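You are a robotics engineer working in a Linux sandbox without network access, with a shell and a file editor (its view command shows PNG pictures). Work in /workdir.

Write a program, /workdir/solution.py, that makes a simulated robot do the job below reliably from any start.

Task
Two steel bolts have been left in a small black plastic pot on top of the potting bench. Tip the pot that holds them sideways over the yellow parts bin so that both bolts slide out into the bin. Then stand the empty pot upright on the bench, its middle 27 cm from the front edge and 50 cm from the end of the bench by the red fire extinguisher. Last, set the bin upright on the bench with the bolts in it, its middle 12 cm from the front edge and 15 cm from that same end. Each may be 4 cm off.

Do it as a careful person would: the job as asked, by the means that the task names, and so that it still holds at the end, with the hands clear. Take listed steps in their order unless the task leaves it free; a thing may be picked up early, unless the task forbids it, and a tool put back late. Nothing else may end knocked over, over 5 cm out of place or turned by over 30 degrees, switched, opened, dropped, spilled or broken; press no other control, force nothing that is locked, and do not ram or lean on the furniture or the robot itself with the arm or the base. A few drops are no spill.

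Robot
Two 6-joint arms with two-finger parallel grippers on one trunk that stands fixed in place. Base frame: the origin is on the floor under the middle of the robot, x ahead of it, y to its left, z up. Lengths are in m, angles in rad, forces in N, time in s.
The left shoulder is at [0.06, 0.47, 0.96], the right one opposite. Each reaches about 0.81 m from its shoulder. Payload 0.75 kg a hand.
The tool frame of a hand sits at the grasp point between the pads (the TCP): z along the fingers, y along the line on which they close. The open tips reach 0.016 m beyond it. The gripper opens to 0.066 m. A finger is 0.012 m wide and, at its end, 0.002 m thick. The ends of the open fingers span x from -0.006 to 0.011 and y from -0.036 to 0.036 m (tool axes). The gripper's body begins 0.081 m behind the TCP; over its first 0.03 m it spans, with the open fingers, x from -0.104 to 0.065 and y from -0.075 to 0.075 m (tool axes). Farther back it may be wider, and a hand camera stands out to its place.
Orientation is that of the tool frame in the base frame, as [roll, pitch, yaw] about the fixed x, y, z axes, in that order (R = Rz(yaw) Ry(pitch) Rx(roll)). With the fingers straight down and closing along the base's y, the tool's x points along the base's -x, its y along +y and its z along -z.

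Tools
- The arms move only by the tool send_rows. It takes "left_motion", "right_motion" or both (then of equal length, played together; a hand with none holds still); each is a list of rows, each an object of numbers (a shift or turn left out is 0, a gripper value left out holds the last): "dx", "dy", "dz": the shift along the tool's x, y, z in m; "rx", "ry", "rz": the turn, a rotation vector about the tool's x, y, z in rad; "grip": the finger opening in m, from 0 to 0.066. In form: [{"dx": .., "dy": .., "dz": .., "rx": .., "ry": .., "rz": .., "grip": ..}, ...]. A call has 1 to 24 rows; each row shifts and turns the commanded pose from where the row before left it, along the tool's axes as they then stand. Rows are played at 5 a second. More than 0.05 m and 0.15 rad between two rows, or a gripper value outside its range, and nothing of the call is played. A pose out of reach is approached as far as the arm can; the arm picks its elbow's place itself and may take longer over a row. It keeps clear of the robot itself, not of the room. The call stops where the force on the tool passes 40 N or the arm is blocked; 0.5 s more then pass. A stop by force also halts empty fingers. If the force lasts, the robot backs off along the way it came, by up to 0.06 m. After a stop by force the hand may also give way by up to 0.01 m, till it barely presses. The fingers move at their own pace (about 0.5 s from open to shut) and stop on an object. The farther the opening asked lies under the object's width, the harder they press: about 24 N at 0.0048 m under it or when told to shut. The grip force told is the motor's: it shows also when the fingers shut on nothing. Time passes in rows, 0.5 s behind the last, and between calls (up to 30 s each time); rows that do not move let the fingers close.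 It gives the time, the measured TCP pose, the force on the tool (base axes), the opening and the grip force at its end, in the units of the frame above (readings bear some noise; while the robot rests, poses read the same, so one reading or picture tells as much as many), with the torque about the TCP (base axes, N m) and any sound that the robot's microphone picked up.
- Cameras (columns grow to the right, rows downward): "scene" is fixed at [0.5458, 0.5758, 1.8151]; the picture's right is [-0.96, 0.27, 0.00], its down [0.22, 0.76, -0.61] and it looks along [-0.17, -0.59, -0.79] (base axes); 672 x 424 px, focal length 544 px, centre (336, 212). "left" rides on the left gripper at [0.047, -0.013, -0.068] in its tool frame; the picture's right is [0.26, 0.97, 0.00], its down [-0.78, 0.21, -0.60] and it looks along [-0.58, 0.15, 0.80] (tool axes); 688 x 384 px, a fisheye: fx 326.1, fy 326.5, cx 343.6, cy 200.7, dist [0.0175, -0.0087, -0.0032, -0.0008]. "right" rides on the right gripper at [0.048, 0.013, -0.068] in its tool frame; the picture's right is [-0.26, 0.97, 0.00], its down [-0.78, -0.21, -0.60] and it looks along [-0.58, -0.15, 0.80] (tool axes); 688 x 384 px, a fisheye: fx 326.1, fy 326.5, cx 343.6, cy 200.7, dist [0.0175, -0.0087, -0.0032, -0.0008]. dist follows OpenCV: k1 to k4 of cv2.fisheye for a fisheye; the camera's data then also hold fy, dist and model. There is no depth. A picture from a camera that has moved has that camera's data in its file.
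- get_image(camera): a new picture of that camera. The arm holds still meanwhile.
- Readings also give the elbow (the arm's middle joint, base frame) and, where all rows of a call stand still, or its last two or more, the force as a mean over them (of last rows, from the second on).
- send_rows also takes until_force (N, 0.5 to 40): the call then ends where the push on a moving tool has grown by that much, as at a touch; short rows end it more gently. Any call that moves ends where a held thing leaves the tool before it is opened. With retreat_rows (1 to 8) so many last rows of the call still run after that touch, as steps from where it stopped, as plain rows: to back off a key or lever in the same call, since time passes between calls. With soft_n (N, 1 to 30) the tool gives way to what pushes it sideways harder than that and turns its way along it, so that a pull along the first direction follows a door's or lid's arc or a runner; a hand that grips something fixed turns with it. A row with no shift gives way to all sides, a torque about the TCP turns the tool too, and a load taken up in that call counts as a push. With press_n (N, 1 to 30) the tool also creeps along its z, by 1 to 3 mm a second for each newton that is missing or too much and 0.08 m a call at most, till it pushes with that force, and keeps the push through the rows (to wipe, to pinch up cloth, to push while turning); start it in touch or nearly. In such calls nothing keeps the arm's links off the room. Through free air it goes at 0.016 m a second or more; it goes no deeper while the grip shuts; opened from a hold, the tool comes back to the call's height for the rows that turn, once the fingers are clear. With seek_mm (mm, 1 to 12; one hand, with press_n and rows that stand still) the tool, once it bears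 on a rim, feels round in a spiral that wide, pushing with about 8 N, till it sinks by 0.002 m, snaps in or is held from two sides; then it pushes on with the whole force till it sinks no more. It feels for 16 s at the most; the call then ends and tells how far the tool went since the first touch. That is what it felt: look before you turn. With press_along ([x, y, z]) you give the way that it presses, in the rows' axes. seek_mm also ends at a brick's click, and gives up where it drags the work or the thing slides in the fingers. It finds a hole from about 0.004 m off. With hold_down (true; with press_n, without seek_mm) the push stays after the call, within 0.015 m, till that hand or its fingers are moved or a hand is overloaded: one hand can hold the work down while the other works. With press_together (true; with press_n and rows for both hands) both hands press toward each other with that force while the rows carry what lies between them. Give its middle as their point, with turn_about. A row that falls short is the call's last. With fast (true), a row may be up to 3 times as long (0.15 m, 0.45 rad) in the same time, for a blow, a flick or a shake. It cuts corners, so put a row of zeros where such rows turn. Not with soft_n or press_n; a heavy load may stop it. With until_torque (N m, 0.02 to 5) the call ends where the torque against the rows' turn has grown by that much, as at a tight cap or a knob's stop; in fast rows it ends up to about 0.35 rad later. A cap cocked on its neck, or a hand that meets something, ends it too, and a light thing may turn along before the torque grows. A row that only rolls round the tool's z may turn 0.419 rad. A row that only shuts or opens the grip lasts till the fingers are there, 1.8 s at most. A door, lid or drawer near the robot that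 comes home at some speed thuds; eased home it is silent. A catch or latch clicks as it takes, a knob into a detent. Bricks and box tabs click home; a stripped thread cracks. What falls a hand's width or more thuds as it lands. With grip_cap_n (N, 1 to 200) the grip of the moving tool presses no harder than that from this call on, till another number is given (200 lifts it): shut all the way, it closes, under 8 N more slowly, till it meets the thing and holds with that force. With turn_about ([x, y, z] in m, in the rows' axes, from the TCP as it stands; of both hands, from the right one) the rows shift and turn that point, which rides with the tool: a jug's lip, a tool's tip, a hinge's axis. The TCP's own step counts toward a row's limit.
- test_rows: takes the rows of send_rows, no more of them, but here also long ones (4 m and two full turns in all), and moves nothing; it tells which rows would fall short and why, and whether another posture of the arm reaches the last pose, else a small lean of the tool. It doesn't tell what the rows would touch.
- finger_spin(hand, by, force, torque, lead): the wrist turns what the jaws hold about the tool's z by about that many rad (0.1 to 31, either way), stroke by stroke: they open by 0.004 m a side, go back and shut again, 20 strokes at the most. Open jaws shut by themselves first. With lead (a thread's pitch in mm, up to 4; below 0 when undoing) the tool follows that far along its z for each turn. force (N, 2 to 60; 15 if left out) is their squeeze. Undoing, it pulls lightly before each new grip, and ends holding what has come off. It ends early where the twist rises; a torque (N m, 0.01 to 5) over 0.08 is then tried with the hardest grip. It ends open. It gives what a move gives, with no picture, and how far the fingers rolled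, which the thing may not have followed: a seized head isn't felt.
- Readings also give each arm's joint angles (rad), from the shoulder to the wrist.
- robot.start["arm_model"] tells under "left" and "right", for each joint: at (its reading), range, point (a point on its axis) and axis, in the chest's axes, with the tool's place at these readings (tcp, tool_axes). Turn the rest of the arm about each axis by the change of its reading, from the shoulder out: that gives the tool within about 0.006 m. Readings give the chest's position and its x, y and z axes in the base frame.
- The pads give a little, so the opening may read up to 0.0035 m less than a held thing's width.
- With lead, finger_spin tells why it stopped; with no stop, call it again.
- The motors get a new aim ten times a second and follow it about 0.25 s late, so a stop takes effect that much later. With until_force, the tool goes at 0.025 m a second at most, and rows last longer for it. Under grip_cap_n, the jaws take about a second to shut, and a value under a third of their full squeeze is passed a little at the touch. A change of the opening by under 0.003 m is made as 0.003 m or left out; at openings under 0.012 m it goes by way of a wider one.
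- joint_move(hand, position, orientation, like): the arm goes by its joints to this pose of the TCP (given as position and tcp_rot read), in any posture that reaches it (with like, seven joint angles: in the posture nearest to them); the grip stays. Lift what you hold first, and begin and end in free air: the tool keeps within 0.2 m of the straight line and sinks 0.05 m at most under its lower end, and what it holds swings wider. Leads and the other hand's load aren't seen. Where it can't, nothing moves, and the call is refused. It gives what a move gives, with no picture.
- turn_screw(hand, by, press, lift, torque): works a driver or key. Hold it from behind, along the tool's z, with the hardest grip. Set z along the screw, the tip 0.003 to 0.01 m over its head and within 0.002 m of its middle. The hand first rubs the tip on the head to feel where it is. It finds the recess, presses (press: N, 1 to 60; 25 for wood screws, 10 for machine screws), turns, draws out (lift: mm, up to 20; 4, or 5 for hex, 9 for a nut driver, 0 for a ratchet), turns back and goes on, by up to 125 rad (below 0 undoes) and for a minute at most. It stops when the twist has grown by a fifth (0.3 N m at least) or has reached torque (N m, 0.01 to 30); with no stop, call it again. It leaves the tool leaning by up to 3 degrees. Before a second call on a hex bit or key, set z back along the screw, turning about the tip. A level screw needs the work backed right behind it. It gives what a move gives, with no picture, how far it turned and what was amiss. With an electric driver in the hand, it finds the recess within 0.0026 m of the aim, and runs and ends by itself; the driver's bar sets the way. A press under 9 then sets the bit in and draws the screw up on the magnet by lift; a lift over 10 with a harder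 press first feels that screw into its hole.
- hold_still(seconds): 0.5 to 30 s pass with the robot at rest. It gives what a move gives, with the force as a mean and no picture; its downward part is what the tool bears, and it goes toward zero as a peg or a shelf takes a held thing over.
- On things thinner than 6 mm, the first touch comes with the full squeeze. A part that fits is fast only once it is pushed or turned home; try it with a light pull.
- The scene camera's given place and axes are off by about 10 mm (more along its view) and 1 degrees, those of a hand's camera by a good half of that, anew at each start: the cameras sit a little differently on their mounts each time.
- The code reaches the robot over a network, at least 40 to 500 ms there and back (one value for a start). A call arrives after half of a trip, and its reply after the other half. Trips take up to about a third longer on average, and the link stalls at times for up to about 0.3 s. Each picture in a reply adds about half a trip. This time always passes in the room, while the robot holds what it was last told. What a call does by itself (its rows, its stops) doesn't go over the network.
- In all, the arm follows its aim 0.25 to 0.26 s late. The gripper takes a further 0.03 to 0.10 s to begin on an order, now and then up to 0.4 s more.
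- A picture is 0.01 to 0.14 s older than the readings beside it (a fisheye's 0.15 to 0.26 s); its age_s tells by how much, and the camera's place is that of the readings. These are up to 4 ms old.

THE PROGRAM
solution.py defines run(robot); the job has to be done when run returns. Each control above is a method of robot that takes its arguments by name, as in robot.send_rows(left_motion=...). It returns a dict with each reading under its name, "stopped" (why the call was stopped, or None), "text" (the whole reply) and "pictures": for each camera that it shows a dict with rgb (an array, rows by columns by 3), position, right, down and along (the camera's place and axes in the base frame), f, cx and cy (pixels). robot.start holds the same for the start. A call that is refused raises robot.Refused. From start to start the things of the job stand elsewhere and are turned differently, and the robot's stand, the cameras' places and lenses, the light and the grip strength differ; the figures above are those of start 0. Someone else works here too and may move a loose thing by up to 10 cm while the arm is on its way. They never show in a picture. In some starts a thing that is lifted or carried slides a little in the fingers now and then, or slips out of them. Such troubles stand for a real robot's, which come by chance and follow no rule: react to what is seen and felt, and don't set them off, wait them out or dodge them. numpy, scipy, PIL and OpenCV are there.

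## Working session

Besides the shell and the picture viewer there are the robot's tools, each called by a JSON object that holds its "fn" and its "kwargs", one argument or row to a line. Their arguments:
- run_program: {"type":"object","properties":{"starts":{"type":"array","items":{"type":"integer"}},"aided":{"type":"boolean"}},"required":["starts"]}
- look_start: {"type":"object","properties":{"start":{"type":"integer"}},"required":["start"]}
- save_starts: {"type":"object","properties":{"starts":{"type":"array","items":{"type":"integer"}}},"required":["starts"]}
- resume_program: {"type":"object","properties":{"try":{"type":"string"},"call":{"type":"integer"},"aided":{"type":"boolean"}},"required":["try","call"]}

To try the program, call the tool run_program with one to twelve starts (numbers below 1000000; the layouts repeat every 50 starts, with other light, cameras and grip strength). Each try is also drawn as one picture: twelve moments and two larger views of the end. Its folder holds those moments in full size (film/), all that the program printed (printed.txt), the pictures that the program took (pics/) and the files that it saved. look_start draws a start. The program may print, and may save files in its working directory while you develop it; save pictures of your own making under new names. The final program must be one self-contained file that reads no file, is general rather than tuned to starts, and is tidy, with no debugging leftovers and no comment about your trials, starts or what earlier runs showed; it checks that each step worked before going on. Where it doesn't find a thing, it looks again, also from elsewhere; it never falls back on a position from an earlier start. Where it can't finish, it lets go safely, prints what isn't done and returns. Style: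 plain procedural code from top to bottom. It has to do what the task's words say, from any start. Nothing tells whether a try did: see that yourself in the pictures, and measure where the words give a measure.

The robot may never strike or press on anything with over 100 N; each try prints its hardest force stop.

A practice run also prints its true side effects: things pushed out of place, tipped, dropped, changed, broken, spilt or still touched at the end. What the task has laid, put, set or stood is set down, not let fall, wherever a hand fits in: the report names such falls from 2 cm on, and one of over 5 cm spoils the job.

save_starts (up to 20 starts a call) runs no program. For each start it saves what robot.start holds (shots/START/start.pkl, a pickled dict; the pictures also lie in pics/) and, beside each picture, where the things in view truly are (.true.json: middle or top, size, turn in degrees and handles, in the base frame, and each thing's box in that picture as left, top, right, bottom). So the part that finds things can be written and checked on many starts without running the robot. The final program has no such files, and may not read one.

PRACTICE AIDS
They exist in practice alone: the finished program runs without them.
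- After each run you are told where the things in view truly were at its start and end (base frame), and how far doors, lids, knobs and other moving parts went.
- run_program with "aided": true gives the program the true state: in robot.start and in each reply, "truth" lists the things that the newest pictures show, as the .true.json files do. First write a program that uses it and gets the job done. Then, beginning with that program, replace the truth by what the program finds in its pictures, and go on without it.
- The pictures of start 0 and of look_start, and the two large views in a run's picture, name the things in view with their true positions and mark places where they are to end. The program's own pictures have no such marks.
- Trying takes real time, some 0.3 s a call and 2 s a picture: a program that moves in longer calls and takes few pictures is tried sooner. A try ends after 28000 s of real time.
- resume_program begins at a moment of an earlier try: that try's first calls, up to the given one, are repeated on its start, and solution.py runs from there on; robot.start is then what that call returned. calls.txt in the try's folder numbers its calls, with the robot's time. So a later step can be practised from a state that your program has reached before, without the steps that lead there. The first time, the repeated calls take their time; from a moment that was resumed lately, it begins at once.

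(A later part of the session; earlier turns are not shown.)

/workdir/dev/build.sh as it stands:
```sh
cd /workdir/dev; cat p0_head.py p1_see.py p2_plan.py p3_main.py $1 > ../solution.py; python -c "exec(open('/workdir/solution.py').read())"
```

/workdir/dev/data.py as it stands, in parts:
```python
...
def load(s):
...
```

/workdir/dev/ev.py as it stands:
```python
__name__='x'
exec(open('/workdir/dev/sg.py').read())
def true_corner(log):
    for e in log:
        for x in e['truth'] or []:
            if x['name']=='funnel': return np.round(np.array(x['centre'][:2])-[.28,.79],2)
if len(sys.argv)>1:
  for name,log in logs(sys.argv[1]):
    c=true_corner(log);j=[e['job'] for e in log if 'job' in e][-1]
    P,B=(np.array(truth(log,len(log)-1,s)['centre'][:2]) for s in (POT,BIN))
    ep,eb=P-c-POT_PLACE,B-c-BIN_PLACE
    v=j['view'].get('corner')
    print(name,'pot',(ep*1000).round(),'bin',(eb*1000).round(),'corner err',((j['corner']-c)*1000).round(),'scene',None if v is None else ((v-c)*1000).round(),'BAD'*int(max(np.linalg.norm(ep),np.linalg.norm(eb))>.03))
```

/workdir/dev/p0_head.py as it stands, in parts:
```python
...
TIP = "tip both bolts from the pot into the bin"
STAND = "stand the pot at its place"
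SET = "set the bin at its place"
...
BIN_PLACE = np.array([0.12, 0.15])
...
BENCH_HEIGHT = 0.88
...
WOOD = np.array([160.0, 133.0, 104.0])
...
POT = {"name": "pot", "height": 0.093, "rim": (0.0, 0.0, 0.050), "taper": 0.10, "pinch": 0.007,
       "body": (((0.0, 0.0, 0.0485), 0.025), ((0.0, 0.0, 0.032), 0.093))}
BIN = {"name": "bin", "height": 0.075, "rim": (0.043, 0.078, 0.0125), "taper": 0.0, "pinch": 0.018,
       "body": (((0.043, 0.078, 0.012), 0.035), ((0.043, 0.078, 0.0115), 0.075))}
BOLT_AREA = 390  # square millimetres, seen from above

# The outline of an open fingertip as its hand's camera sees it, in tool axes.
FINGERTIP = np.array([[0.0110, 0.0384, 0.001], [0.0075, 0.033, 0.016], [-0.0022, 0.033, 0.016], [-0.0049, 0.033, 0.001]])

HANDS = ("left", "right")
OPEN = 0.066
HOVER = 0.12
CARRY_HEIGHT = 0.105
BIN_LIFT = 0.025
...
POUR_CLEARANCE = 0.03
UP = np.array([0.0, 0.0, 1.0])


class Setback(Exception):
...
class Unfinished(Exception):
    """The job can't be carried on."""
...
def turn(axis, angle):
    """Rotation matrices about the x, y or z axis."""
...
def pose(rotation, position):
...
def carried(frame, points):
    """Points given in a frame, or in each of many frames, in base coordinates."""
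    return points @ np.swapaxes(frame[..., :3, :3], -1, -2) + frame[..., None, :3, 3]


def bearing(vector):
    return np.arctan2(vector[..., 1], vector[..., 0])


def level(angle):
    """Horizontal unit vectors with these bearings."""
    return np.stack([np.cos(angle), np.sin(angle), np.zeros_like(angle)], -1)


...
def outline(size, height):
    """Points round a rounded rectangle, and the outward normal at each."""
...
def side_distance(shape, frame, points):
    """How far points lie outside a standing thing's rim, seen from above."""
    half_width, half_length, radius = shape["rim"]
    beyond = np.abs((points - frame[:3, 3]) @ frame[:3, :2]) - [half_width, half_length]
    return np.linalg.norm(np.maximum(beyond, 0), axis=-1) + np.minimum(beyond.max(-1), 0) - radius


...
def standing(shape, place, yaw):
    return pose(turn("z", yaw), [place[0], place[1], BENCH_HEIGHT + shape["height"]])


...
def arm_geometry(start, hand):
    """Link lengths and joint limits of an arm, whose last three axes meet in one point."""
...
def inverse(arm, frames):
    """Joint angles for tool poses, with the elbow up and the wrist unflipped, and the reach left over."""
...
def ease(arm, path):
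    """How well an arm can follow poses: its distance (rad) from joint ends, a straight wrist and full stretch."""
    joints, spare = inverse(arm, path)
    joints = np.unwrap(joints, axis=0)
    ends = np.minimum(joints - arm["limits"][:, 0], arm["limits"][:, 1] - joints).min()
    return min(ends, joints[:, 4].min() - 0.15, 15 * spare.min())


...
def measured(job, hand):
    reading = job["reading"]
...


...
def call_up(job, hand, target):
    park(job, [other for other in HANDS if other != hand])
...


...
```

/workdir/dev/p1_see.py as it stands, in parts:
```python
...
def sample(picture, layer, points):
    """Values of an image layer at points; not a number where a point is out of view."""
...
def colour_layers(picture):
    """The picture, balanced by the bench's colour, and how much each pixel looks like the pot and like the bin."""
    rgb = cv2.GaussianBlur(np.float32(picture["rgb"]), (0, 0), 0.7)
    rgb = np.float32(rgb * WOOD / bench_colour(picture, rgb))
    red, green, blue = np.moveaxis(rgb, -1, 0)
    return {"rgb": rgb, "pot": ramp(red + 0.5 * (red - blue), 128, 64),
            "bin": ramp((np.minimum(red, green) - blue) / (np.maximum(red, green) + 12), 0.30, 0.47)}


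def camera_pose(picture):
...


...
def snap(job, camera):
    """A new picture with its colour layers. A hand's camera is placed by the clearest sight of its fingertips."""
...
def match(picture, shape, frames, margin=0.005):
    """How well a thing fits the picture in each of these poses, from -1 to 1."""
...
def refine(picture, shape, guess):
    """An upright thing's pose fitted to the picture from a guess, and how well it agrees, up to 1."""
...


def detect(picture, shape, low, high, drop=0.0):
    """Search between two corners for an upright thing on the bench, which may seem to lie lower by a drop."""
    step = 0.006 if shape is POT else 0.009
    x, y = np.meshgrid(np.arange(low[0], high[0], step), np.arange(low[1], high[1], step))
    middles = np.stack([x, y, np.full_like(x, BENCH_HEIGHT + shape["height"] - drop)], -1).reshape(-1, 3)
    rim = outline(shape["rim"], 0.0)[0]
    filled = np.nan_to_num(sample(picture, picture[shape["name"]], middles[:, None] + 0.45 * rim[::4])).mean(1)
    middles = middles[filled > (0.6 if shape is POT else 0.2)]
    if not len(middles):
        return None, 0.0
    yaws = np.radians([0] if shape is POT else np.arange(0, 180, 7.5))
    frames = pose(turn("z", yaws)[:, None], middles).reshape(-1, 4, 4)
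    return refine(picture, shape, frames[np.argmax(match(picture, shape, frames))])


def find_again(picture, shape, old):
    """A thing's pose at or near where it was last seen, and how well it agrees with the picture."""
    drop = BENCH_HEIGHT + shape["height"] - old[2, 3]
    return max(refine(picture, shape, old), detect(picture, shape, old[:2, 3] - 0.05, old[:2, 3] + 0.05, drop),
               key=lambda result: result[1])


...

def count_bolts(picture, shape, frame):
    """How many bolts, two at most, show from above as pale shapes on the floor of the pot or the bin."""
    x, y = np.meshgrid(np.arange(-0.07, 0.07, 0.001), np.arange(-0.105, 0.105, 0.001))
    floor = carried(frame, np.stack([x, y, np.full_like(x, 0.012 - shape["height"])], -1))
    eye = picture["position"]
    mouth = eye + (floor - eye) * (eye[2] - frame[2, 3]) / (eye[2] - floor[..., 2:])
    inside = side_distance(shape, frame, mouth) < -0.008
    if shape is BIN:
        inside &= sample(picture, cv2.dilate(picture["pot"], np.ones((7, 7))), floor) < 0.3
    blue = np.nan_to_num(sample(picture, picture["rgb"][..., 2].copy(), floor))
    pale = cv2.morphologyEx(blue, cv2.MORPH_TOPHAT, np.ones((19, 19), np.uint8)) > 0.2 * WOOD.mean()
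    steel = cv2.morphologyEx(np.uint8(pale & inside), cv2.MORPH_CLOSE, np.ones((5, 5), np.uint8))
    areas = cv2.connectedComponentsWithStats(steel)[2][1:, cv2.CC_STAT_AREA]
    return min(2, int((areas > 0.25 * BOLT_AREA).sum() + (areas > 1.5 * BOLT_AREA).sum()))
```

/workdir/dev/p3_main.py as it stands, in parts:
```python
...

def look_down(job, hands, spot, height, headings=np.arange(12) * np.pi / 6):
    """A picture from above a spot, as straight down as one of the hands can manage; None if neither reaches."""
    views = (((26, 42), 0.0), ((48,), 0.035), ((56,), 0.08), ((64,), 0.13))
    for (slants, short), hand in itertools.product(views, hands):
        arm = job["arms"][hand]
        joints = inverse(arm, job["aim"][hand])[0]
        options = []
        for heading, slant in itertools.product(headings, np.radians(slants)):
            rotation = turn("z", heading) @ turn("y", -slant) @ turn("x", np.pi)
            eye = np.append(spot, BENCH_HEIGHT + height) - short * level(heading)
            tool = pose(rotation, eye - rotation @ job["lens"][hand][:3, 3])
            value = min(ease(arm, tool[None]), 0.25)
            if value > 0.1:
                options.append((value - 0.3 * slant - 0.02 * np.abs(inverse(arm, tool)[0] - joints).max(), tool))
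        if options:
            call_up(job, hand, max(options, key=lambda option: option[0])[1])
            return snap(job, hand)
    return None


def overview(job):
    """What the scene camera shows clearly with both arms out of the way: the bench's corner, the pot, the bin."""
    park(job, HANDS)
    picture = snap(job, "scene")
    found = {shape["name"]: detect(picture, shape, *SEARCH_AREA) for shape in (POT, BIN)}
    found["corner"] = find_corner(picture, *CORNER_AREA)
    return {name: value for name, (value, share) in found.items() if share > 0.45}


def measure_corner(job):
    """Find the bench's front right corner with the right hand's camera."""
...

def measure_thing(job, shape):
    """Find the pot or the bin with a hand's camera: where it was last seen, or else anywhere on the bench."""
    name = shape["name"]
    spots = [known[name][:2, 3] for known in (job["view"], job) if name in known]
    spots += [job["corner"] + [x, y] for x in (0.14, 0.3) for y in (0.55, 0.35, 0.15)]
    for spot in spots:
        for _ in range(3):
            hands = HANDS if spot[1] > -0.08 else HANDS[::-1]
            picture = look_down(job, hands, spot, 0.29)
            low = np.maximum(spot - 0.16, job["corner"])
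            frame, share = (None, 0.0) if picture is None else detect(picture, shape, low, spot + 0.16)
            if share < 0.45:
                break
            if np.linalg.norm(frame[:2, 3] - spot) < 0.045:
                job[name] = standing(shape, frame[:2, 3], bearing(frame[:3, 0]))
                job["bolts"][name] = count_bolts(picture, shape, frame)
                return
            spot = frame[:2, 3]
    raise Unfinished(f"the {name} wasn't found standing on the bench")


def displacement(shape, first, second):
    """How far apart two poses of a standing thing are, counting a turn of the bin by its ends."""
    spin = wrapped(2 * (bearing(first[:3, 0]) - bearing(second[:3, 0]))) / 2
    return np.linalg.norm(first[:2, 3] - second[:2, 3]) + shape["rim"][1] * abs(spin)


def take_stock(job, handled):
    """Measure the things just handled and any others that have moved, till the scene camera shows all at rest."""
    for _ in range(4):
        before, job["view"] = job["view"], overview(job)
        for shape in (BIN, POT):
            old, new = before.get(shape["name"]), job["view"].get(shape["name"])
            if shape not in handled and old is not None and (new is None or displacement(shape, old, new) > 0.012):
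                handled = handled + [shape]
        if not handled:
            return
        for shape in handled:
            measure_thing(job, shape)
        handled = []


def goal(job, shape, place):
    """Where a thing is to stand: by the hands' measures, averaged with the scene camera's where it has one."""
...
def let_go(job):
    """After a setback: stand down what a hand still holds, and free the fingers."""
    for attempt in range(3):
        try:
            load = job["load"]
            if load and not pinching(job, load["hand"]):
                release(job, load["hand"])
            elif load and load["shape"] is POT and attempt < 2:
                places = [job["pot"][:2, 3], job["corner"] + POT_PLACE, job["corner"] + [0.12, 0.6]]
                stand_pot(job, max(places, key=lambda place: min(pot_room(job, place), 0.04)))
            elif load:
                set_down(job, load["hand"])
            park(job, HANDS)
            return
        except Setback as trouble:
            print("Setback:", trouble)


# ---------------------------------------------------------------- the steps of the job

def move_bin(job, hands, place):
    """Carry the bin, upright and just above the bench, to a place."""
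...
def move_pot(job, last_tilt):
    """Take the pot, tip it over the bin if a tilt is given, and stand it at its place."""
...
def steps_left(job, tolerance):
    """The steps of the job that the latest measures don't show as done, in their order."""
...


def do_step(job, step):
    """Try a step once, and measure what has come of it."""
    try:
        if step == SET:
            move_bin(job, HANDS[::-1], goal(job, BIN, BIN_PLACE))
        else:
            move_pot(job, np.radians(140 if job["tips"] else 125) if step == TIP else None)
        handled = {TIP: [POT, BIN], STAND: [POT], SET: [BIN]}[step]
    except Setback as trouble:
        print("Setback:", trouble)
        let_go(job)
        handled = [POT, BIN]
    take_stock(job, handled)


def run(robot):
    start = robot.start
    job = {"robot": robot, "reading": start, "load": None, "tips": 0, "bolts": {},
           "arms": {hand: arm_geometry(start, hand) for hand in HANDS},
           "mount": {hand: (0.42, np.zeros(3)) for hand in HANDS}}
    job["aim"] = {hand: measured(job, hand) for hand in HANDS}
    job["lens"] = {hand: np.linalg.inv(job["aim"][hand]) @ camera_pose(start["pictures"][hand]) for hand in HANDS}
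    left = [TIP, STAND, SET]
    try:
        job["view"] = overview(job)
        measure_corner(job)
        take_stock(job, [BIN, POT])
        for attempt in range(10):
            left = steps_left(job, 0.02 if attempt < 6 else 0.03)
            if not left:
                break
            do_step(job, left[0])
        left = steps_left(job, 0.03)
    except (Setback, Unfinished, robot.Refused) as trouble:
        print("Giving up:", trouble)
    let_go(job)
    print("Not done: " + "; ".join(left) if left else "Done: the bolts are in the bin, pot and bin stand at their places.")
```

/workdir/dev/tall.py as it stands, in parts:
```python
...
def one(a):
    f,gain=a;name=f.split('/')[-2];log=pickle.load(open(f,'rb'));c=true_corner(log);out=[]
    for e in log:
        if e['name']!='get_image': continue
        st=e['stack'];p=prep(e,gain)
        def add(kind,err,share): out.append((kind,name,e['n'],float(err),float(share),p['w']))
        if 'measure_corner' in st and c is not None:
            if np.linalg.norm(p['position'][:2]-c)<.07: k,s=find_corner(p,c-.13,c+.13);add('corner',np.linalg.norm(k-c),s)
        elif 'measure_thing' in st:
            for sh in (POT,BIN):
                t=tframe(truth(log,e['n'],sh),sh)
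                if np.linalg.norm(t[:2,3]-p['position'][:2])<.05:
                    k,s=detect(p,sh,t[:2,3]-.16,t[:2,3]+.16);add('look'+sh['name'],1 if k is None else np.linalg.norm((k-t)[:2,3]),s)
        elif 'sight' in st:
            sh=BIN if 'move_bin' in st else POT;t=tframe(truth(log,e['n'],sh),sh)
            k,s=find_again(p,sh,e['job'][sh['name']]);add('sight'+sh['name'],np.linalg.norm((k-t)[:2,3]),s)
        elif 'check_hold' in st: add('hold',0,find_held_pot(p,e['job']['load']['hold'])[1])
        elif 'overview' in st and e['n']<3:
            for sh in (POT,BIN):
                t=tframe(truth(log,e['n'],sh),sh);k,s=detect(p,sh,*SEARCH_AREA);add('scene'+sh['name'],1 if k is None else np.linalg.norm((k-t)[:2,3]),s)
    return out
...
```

View /tmp/r.png

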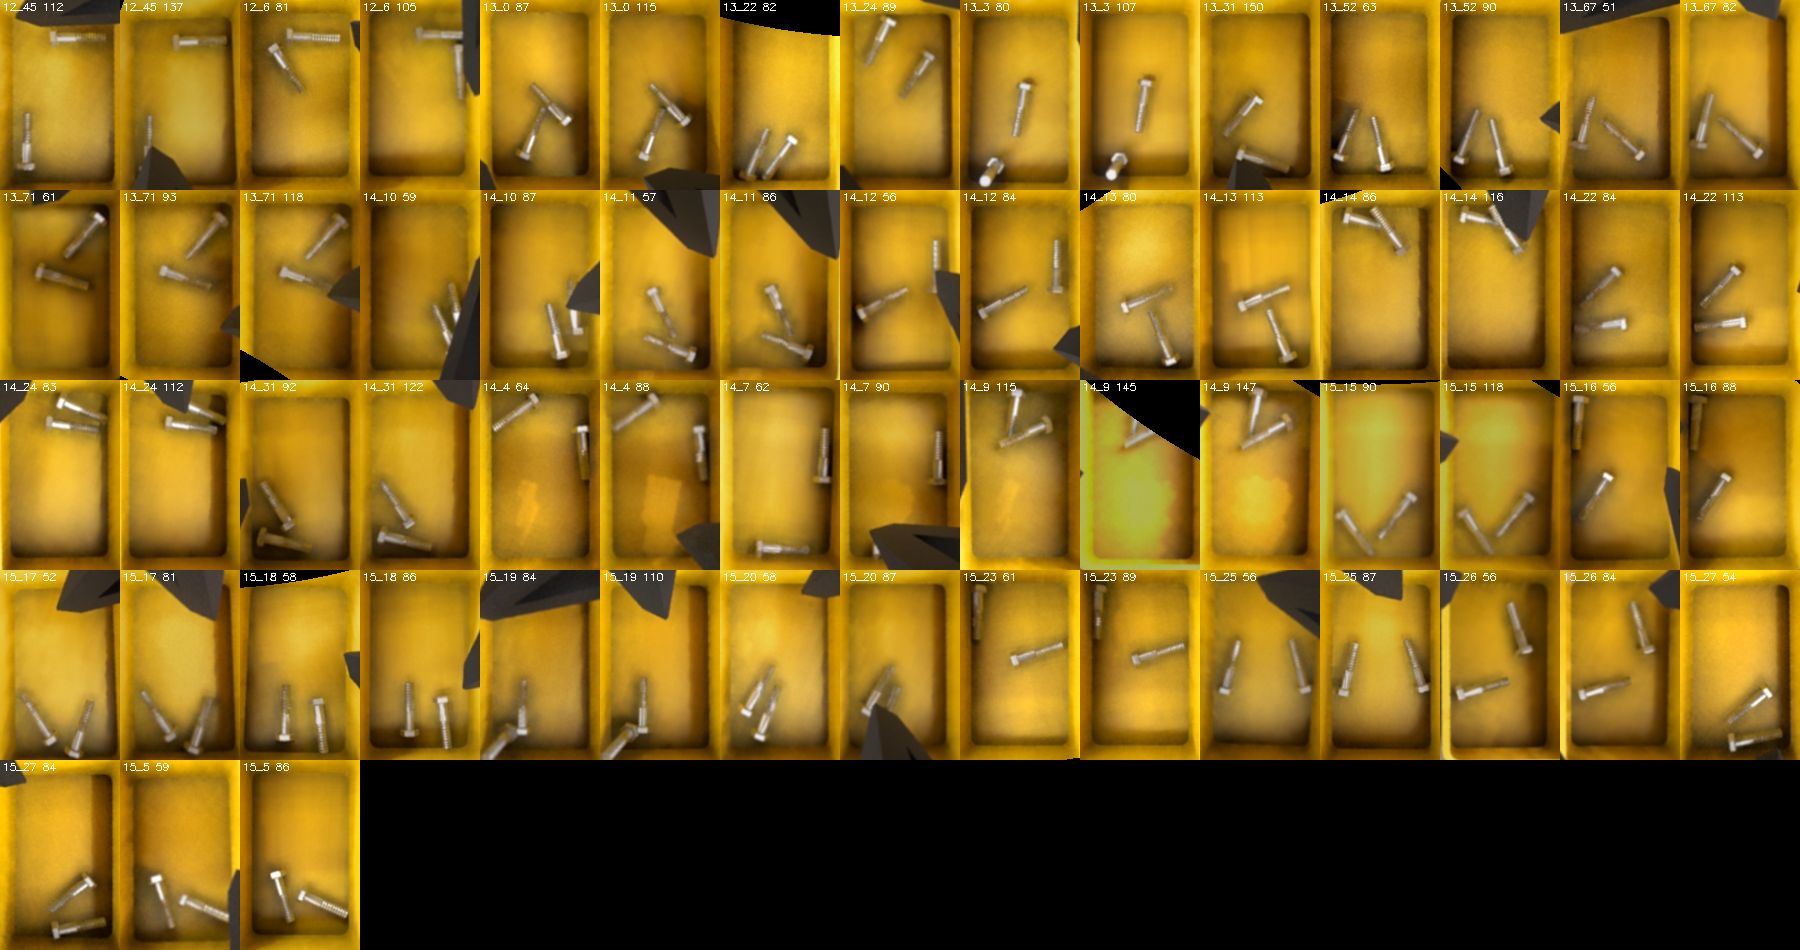

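```bash
cd /workdir/dev; cat > /tmp/d.py <<'E'
__name__='x'
exec(open('/workdir/dev/sg.py').read())
D=pickle.load(open('/tmp/ds.pkl','rb'))
P=[]
for name,n,sh,f,want,q in D:
    p=dict(q,rgb=cv2.imdecode(q['png'],1));p.update(colour_layers(p));shape=POT if sh=='pot' else BIN
    x, y = np.meshgrid(np.arange(-0.07, 0.07, 0.001), np.arange(-0.105, 0.105, 0.001))
    floor = carried(f, np.stack([x, y, np.full_like(x, 0.012 - shape["height"])], -1))
    eye = p["position"]
    mouth = eye + (floor - eye) * (eye[2] - f[2, 3]) / (eye[2] - floor[..., 2:])
    sd=side_distance(shape, f, mouth)
    dark=sample(p, cv2.dilate(p["pot"], np.ones((7, 7))), floor)
    P.append((name,n,sh,want,sample(p,p['rgb'],floor),sd,dark))
pickle.dump(P,open('/tmp/ps.pkl','wb'))
E
python /tmp/d.py
cat > /tmp/e.py <<'E'
import pickle,cv2,numpy as np,sys
P=pickle.load(open('/tmp/ps.pkl','rb'))
def ramp(v,a,b): return np.float32(np.clip((v-a)/(b-a),0,1))
def bars(f):
    out=[]
    K=[]
    for a in np.arange(12)*np.pi/12:
        d=np.array([np.cos(a),np.sin(a)]);k=cv2.line(np.zeros((45,45),np.float32),np.int32(np.round(22-18*d)),np.int32(np.round(22+18*d)),1.0,5);K.append((d,k/k.sum()))
    f=f.copy()
    for i in range(3):
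        R=np.stack([cv2.filter2D(f,-1,k,borderType=cv2.BORDER_CONSTANT) for d,k in K]);a,r,c=np.unravel_index(R.argmax(),R.shape);out.append(R.max())
        d=K[a][0];cv2.line(f,np.int32(np.round([c,r]-28*d)),np.int32(np.round([c,r]+28*d)),0.0,15)
    return out
def feat(sh,rgb,sd,dark,mode,lo,hi):
    rgb=np.nan_to_num(rgb);r,g,b=np.moveaxis(rgb,-1,0)
    inside=sd<-0.008
    if sh=='bin': inside&=dark<0.3
    v={'ratio':b/(r+20),'blue':b/132,'sq':np.sqrt(b/132)}[mode]
    return ramp(cv2.morphologyEx(np.float32(v),cv2.MORPH_TOPHAT,np.ones((13,13),np.uint8)),lo,hi)*inside
for sh,mode,lo,hi in (('bin','ratio',.06,.2),('bin','ratio',.08,.16),('bin','blue',.08,.2),('bin','sq',.08,.2),('pot','blue',.05,.2),('pot','sq',.06,.18),('pot','blue',.08,.16)):
    R={0:[],2:[]};N={0:[],2:[]}
    for name,n,s,want,rgb,sd,dark in P:
        if s!=sh: continue
        R[want].append(bars(feat(sh,rgb,sd,dark,mode,lo,hi)));N[want].append((name,n))
    E,T=np.array(R[0]),np.array(R[2])
    print(sh,mode,lo,hi,'n',len(E),len(T))
    def show(t,v,N,hi):
        i=np.argsort(-v if hi else v)[:5];print('   ',t,[f'{v[k]:.2f} {N[k][0][1:3]}_{N[k][0][9:]}:{N[k][1]}' for k in i])
    show('empty first max',E[:,0],N[0],1);show('two first min',T[:,0],N[2],0);show('two second min',T[:,1],N[2],0);show('two third max',T[:,2],N[2],1)
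E
python /tmp/e.py
```

```text
bin ratio 0.06 0.2 n 69 63
    empty first max ['0.35 14_13:31', '0.15 14_14:38', '0.14 15_15:41', '0.09 14_5:30', '0.09 14_9:25']
    two first min ['0.54 14_7:90', '0.69 15_20:87', '0.72 14_9:145', '0.75 14_31:92', '0.76 14_13:80']
    two second min ['0.05 14_7:90', '0.26 14_9:145', '0.32 15_27:54', '0.35 15_16:88', '0.39 14_31:92']
    two third max ['0.34 14_13:80', '0.33 14_31:92', '0.20 14_14:86', '0.18 15_26:84', '0.11 14_10:87']
bin ratio 0.08 0.16 n 69 63
    empty first max ['0.38 14_13:31', '0.16 14_14:38', '0.14 15_15:41', '0.11 14_5:30', '0.10 14_9:25']
    two first min ['0.55 14_7:90', '0.74 14_9:145', '0.74 15_20:87', '0.77 14_31:92', '0.79 14_13:80']
    two second min ['0.05 14_7:90', '0.26 14_9:145', '0.33 15_27:54', '0.36 15_16:88', '0.46 15_20:87']
    two third max ['0.37 14_13:80', '0.35 14_31:92', '0.18 15_26:84', '0.18 14_14:86', '0.11 14_10:87']
bin blue 0.08 0.2 n 69 63
    empty first max ['0.57 14_13:31', '0.46 14_14:38', '0.23 15_15:41', '0.23 13_3:36', '0.23 12_6:9']
    two first min ['0.56 14_7:90', '0.75 14_9:145', '0.76 15_20:87', '0.79 14_31:92', '0.81 14_22:84']
    two second min ['0.05 14_7:90', '0.27 14_9:145', '0.33 15_16:88', '0.34 15_27:54', '0.35 15_20:87']
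    two third max ['0.47 14_13:80', '0.45 12_6:81', '0.33 14_31:92', '0.33 14_13:113', '0.33 15_18:86']
bin sq 0.08 0.2 n 69 63
    empty first max ['0.61 14_14:38', '0.60 13_3:36', '0.58 15_25:9', '0.56 15_15:9', '0.52 12_6:9']
    two first min ['0.59 14_7:90', '0.72 15_20:87', '0.73 14_9:145', '0.78 14_13:80', '0.79 15_27:54']
    two second min ['0.13 14_7:90', '0.25 14_9:145', '0.35 15_27:54', '0.44 15_20:87', '0.46 13_52:63']
    two third max ['0.64 14_9:147', '0.63 15_18:86', '0.62 14_13:113', '0.54 14_31:122', '0.52 12_45:137']
pot blue 0.05 0.2 n 32 57
    empty first max ['0.27 15_17:50', '0.23 13_3:77', '0.20 14_10:57', '0.19 14_9:113', '0.19 13_52:61']
    two first min ['0.68 15_5:11', '0.70 15_23:11', '0.73 14_5:11', '0.73 14_9:16', '0.73 13_0:11']
    two second min ['0.28 14_5:11', '0.41 15_5:11', '0.42 12_6:11', '0.43 13_0:11', '0.43 15_23:11']
    two third max ['0.54 14_9:49', '0.53 14_12:12', '0.49 13_71:13', '0.44 15_20:14', '0.42 14_9:16']
pot sq 0.06 0.18 n 32 57
    empty first max ['0.59 14_10:57', '0.51 15_19:82', '0.50 14_13:78', '0.48 15_26:53', '0.47 14_7:59']
    two first min ['0.71 13_0:11', '0.75 15_23:11', '0.76 14_9:16', '0.76 13_31:73', '0.83 14_14:10']
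    two second min ['0.45 15_23:11', '0.45 14_9:18', '0.46 14_5:188', '0.47 14_5:118', '0.47 15_16:11']
    two third max ['0.58 14_9:49', '0.56 14_12:12', '0.50 15_20:14', '0.48 13_71:13', '0.43 14_9:16']
pot blue 0.08 0.16 n 32 57
    empty first max ['0.29 15_17:50', '0.26 13_3:77', '0.19 13_67:49', '0.15 14_4:62', '0.15 12_45:110']
    two first min ['0.71 15_5:11', '0.71 15_23:11', '0.74 13_0:11', '0.76 14_5:11', '0.76 14_9:16']
    two second min ['0.29 14_5:11', '0.42 12_6:11', '0.42 14_24:10', '0.46 15_5:11', '0.46 13_0:11']
    two third max ['0.59 14_9:49', '0.56 14_12:12', '0.52 13_71:13', '0.48 15_20:14', '0.43 14_9:16']
```

```bash
cd /workdir/dev; python - <<'E'
import re
s=open('p1_see.py').read()
s=s.replace('''    return {"rgb": rgb, "pot": ramp(red + 0.5 * (red - blue), 128, 64),
''','''    return {"rgb": rgb, "pot": ramp(red + 0.5 * (red - blue), 128, 64) * ramp((blue - red) / (blue + 20), 0.42, 0.28),
''')
old=s[s.index('def count_bolts'):]
new='''def count_bolts(picture, shape, frame):
    """How many bolts, two at most, show from above as pale bars on the floor of the pot or the bin."""
    x, y = np.meshgrid(np.arange(-0.07, 0.07, 0.001), np.arange(-0.105, 0.105, 0.001))
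    floor = carried(frame, np.stack([x, y, np.full_like(x, 0.012 - shape["height"])], -1))
    eye = picture["position"]
    mouth = eye + (floor - eye) * (eye[2] - frame[2, 3]) / (eye[2] - floor[..., 2:])
    inside = side_distance(shape, frame, mouth) < -0.008
    red, _, blue = np.moveaxis(np.nan_to_num(sample(picture, picture["rgb"], floor)), -1, 0)
    pale = blue / WOOD[1]
    if shape is BIN:
        inside &= sample(picture, cv2.dilate(picture["pot"], np.ones((7, 7))), floor) < 0.3
        pale = blue / (red + 20)
    steel = inside * ramp(cv2.morphologyEx(np.float32(pale), cv2.MORPH_TOPHAT, np.ones((13, 13))), 0.08, 0.16)
    ways = level(np.arange(12) * np.pi / 12)[:, :2]
    bars = [stroke(np.zeros((45, 45), np.float32), [22, 22], 18 * way, 5, 1.0) for way in ways]
    for count in range(2):
        cover = np.stack([cv2.filter2D(steel, -1, bar / bar.sum()) for bar in bars])
        if cover.max() < 0.42:
            return count
        index, row, column = np.unravel_index(np.argmax(cover), cover.shape)
        stroke(steel, [column, row], 28 * ways[index], 15, 0.0)
    return 2

'''
s=s.replace(old,'''def stroke(image, middle, half, width, value):
    """Paint a thick line that runs to both sides of its middle."""
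    return cv2.line(image, np.int32(np.round(middle - half)), np.int32(np.round(middle + half)), value, width)


'''+new+'\n')
old=s[s.index('def detect'):s.index('def find_again')]
new='''def detect(picture, shape, low, high, drops=(0.0,)):
    """Search between two corners for an upright thing on the bench, which may seem lower by one of the drops."""
    step = 0.006 if shape is POT else 0.009
    x, y = np.meshgrid(np.arange(low[0], high[0], step), np.arange(low[1], high[1], step))
    yaws = np.radians([0] if shape is POT else np.arange(0, 180, 7.5))
    core = 0.45 * outline(shape["rim"], 0.0)[0][::4]
    results = [(None, 0.0)]
    for drop in drops:
        middles = np.stack([x, y, np.full_like(x, BENCH_HEIGHT + shape["height"] - drop)], -1).reshape(-1, 3)
        filled = np.nan_to_num(sample(picture, picture[shape["name"]], middles[:, None] + core)).mean(1)
        frames = pose(turn("z", yaws)[:, None], middles[filled > (0.6 if shape is POT else 0.2)]).reshape(-1, 4, 4)
        if len(frames):
            results.append(refine(picture, shape, frames[np.argmax(match(picture, shape, frames))]))
    return max(results, key=lambda result: result[1])


'''
s=s.replace(old,new)
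s=s.replace("old[:2, 3] + 0.05, drop),","old[:2, 3] + 0.05, [drop]),")
open('p1_see.py','w').write(s)
s=open('p0_head.py').read()
s=s.replace("BOLT_AREA = 390  # square millimetres, seen from above\n","")
open('p0_head.py','w').write(s)
E
sed -i 's/detect(p,sh,t\[:2,3\]-.16,t\[:2,3\]+.16)/detect(p,sh,t[:2,3]-.16,t[:2,3]+.16,(-.012,.004,.02))/' tall.py
tail -5 p1_see.py; time python tall.py '01[2345]*' '[(1,1,1)]'
```

```text
        index, row, column = np.unravel_index(np.argmax(cover), cover.shape)
        stroke(steel, [column, row], 28 * ways[index], 15, 0.0)
    return 2


gain (1, 1, 1)
 warmth [0.128 0.186 0.34  0.49  0.508] red [108.941 120.721 156.797 218.94  234.118]
  corner    n  39 err mean 8.1 max 21 ('014_start14', 3) share mean 0.88 p5 0.68 min 0.64 ('014_start9', 3)
  hold      n  67 err mean 0.0 max 0 ('012_start45', 80) share mean 0.52 p5 0.35 min 0.27 ('014_start4', 36)
  lookbin   n 131 err mean 8.4 max 22 ('012_start6', 37) share mean 0.71 p5 0.58 min 0.48 ('013_start71', 11)
  lookpot   n  86 err mean 7.7 max 16 ('014_start9', 16) share mean 0.92 p5 0.79 min 0.69 ('014_start10', 57)
  scenebin  n  34 err mean 18.3 max 43 ('014_start9', 1) share mean 0.73 p5 0.53 min 0.50 ('014_start9', 1)
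  scenepot  n  34 err mean 15.7 max 33 ('014_start9', 1) share mean 0.74 p5 0.59 min 0.52 ('015_start18', 2)
  sightbin  n  88 err mean 7.3 max 16 ('012_start6', 15) share mean 0.59 p5 0.44 min 0.33 ('014_start9', 123)
  sightpot  n 141 err mean 7.7 max 18 ('012_start6', 42) share mean 0.75 p5 0.56 min 0.46 ('014_start9', 40)
real	6m38.108s
user	12m6.485s
sys	0m36.182s
```

```bash
cd /workdir/dev; python - <<'E'
s=open('p3_main.py').read()
old=s[s.index('def look_down'):s.index('def overview')]
new='''def look_down(job, hands, spot, height, headings=COMPASS, lengthwise=None):
    """A picture from above a spot, as straight down as one of the hands can manage; None if neither reaches.

    The hand prefers to head along the lengthwise direction, so that a long thing shows between its fingers.
    """
    views = (((26, 42), 0.0), ((48,), 0.035), ((56,), 0.08), ((64,), 0.13))
    for (slants, short), hand in itertools.product(views, hands):
        arm, lens = job["arms"][hand], job["lens"][hand][:3, 3]
        joints = inverse(arm, job["aim"][hand])[0]
        options = []
        for heading, slant in itertools.product(headings, np.radians(slants)):
            rotation = turn("z", heading) @ turn("y", -slant) @ turn("x", np.pi)
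            eye = np.append(spot, BENCH_HEIGHT + height) - short * level(heading) + lens[1] * rotation[:, 1]
            tool = pose(rotation, eye - rotation @ lens)
            value = min(ease(arm, tool[None]), 0.25)
            cost = 0.3 * slant + 0.02 * np.abs(inverse(arm, tool)[0] - joints).max()
            if lengthwise is not None:
                cost -= 0.2 * (level(heading) @ lengthwise) ** 2
            if value > 0.1:
                options.append((value - cost, tool))
        if options:
            call_up(job, hand, max(options, key=lambda option: option[0])[1])
            return snap(job, hand)
    return None


def nearer_first(spot):
    return HANDS if spot[1] > -0.08 else HANDS[::-1]


'''
s=s.replace(old,new)
old=s[s.index('def measure_thing'):s.index('def displacement')]
new='''def measure_thing(job, shape):
    """Find the pot or the bin with a hand's camera: where it was last seen, or else anywhere on the bench."""
    name = shape["name"]
    guesses = [known[name] for known in (job["view"], job) if name in known]
    guesses += [standing(shape, job["corner"] + [x, y], np.pi / 2) for x in (0.14, 0.3) for y in (0.55, 0.35, 0.15)]
    for guess in guesses:
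        for _ in range(3):
            spot = guess[:2, 3]
            picture = look_down(job, nearer_first(spot), spot, LOOK_HEIGHT,
                                lengthwise=guess[:3, 1] if shape is BIN else None)
            if picture is None:
                break
            guess, share = detect(picture, shape, np.maximum(spot - 0.16, job["corner"]), spot + 0.16,
                                  (-0.012, 0.004, 0.02))
            if share < 0.45:
                break
            if np.linalg.norm(guess[:2, 3] - spot) < 0.045:
                job[name] = standing(shape, guess[:2, 3], bearing(guess[:3, 0]))
                job["bolts"][name] = count_bolts(picture, shape, guess)
                return
    raise Unfinished(f"the {name} wasn't found standing on the bench")


def recount(job):
    """Look into the bin from other sides as long as a bolt that has left the pot doesn't show in it."""
    spot = job["bin"][:2, 3]
    for headings in COMPASS.reshape(4, -1):
        if not job["tips"] or job["bolts"]["pot"] or job["bolts"]["bin"] == 2:
            return
        picture = look_down(job, nearer_first(spot), spot, LOOK_HEIGHT, headings, job["bin"][:3, 1])
        frame, share = (None, 0.0) if picture is None else find_again(picture, BIN, job["bin"])
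        if share > 0.3:
            job["bolts"]["bin"] = max(job["bolts"]["bin"], count_bolts(picture, BIN, frame))


'''
s=s.replace(old,new)
s=s.replace('''        for shape in handled:
            measure_thing(job, shape)
        handled = []
''','''        for shape in handled:
            measure_thing(job, shape)
        recount(job)
        handled = []
''')
s=s.replace('''        except Setback as trouble:
            print("Setback:", trouble)


# ---------------------------------------------------------------- the steps''','''        except (Setback, job["robot"].Refused) as trouble:
            print("Setback:", trouble)


# ---------------------------------------------------------------- the steps''')
old=s[s.index('def do_step'):]
new='''def do_step(job, step):
    """Try a step once. Gives the things that have to be measured afterwards."""
    if step == SET:
        move_bin(job, HANDS[::-1], goal(job, BIN, BIN_PLACE))
        return [BIN]
    if step == STAND:
        move_pot(job, None)
        return [POT]
    move_pot(job, np.radians(140 if job["tips"] else 125))
    return [POT, BIN]


def work(job):
    """Measure, do the first step that is still open, and measure again, till none is left or the tries run out."""
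    handled = [BIN, POT]
    for tries_left in range(12, -1, -1):
        try:
            if "corner" not in job:
                job["view"] = overview(job)
                measure_corner(job)
            take_stock(job, handled)
            job["open"] = steps_left(job, 0.02 if tries_left > 6 else 0.03)
            if not job["open"] or not tries_left:
                return
            handled = do_step(job, job["open"][0])
        except Setback as trouble:
            print("Setback:", trouble)
            let_go(job)
            handled = [POT, BIN]


def run(robot):
    start = robot.start
    job = {"robot": robot, "reading": start, "load": None, "tips": 0, "bolts": {}, "open": [TIP, STAND, SET],
           "arms": {hand: arm_geometry(start, hand) for hand in HANDS},
           "mount": {hand: (0.42, np.zeros(3)) for hand in HANDS}}
    job["aim"] = {hand: measured(job, hand) for hand in HANDS}
    job["lens"] = {hand: np.linalg.inv(job["aim"][hand]) @ camera_pose(start["pictures"][hand]) for hand in HANDS}
    try:
        work(job)
    except (Unfinished, robot.Refused) as trouble:
        print("Giving up:", trouble)
    let_go(job)
    for step in job["open"]:
        print("Not done:", step)
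    if TIP not in job["open"] and job["bolts"]["bin"] < 2:
        print(f"Not confirmed: the pot is empty, but only {job['bolts']['bin']} of the 2 bolts can be seen in the bin")
    elif not job["open"]:
        print("Done: both bolts are in the bin, and the pot and the bin stand at their places")
'''
s=s.replace(old,new)
open('p3_main.py','w').write(s)
s=open('p0_head.py').read()
s=s.replace('''HOVER = 0.12
''','''LOOK_HEIGHT = 0.29
HOVER = 0.12
''').replace('''UP = np.array([0.0, 0.0, 1.0])
''','''UP = np.array([0.0, 0.0, 1.0])
COMPASS = np.radians(np.arange(0, 360, 15))
''')
s=s.replace('''FINGERTIP = np.array([[0.0110, 0.0384, 0.001], [0.0075, 0.033, 0.016], [-0.0022, 0.033, 0.016], [-0.0049, 0.033, 0.001]])''','''FINGERTIP = np.array([[0.0110, 0.0384, 0.001], [0.0075, 0.033, 0.016],
                      [-0.0022, 0.033, 0.016], [-0.0049, 0.033, 0.001]])''')
open('p0_head.py','w').write(s)
E
sh build.sh dbg.py; awk 'length>120{print FILENAME": "FNR}' p0_head.py p1_see.py p2_plan.py p3_main.py; cat tplan.py
```

```text
exec(open('p0_head.py').read()+open('p2_plan.py').read())
from data import *
import time
for s in range(50):
    st,t,c=load(s)
    if c is None: c=np.array({3:[.33,-.28],6:[.38,-.28],18:[.33,-.28],20:[.28,-.33],25:[.38,-.33],29:[.33,-.28],32:[.28,-.28],48:[.38,-.28]}[s])
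    job=dict(arms={h:arm_geometry(st,h) for h in HANDS},corner=c-[.01,.02])
    job['aim']={h:pose(turn('y',np.pi),job['arms'][h]['shoulder']+[.24,0,.2]) for h in HANDS}
    job['pot']=standing(POT,t['nursery pot']['centre'],0.);job['bin']=standing(BIN,t['parts bin']['centre'],np.radians(t['parts bin']['yaw']))
    t0=time.time();v,fr,hold=plan_pot_pinch(job,job['corner']+POT_PLACE,np.radians(125));t1=time.time()
    txt=''
    if fr is not None:
        a=job['arms']['left'];v2,app,path=plan_tipping(job,hold,raised(fr@hold,CARRY_HEIGHT),np.radians(125));P=path@np.linalg.inv(hold)
        txt=f"side {np.sign(hold[1,2]):2.0f} off {np.degrees(wrapped(bearing((fr@hold)[:3,2])-reach_bearing(a,fr))):4.0f} pour {v2:.2f} off {np.degrees(wrapped(bearing(path[5,:3,2])-reach_bearing(a,job['bin']))):4.0f} lipz {carried(P[5],outline(POT['rim'],0))[:,2].min()-.955:.3f} len {abs(P[5,:3,2]@job['bin'][:3,1]):.2f}"
    job['pot']=standing(POT,job['corner']+POT_PLACE,0.);g=side_distance(BIN,job['bin'],job['pot'][:3,3])-.05
    vb,hb,fb=plan_bin_move(job,'right',job['corner']+BIN_PLACE)
    print(s,f'{v:.2f}',txt,f'| goalgap {g:.3f} bin {vb:.2f}',None if hb is None else (np.round(hb[:2,3],2),round(np.degrees(np.arcsin(hb[2,0])))),f'{t1-t0:.1f} {time.time()-t1:.1f}')
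```

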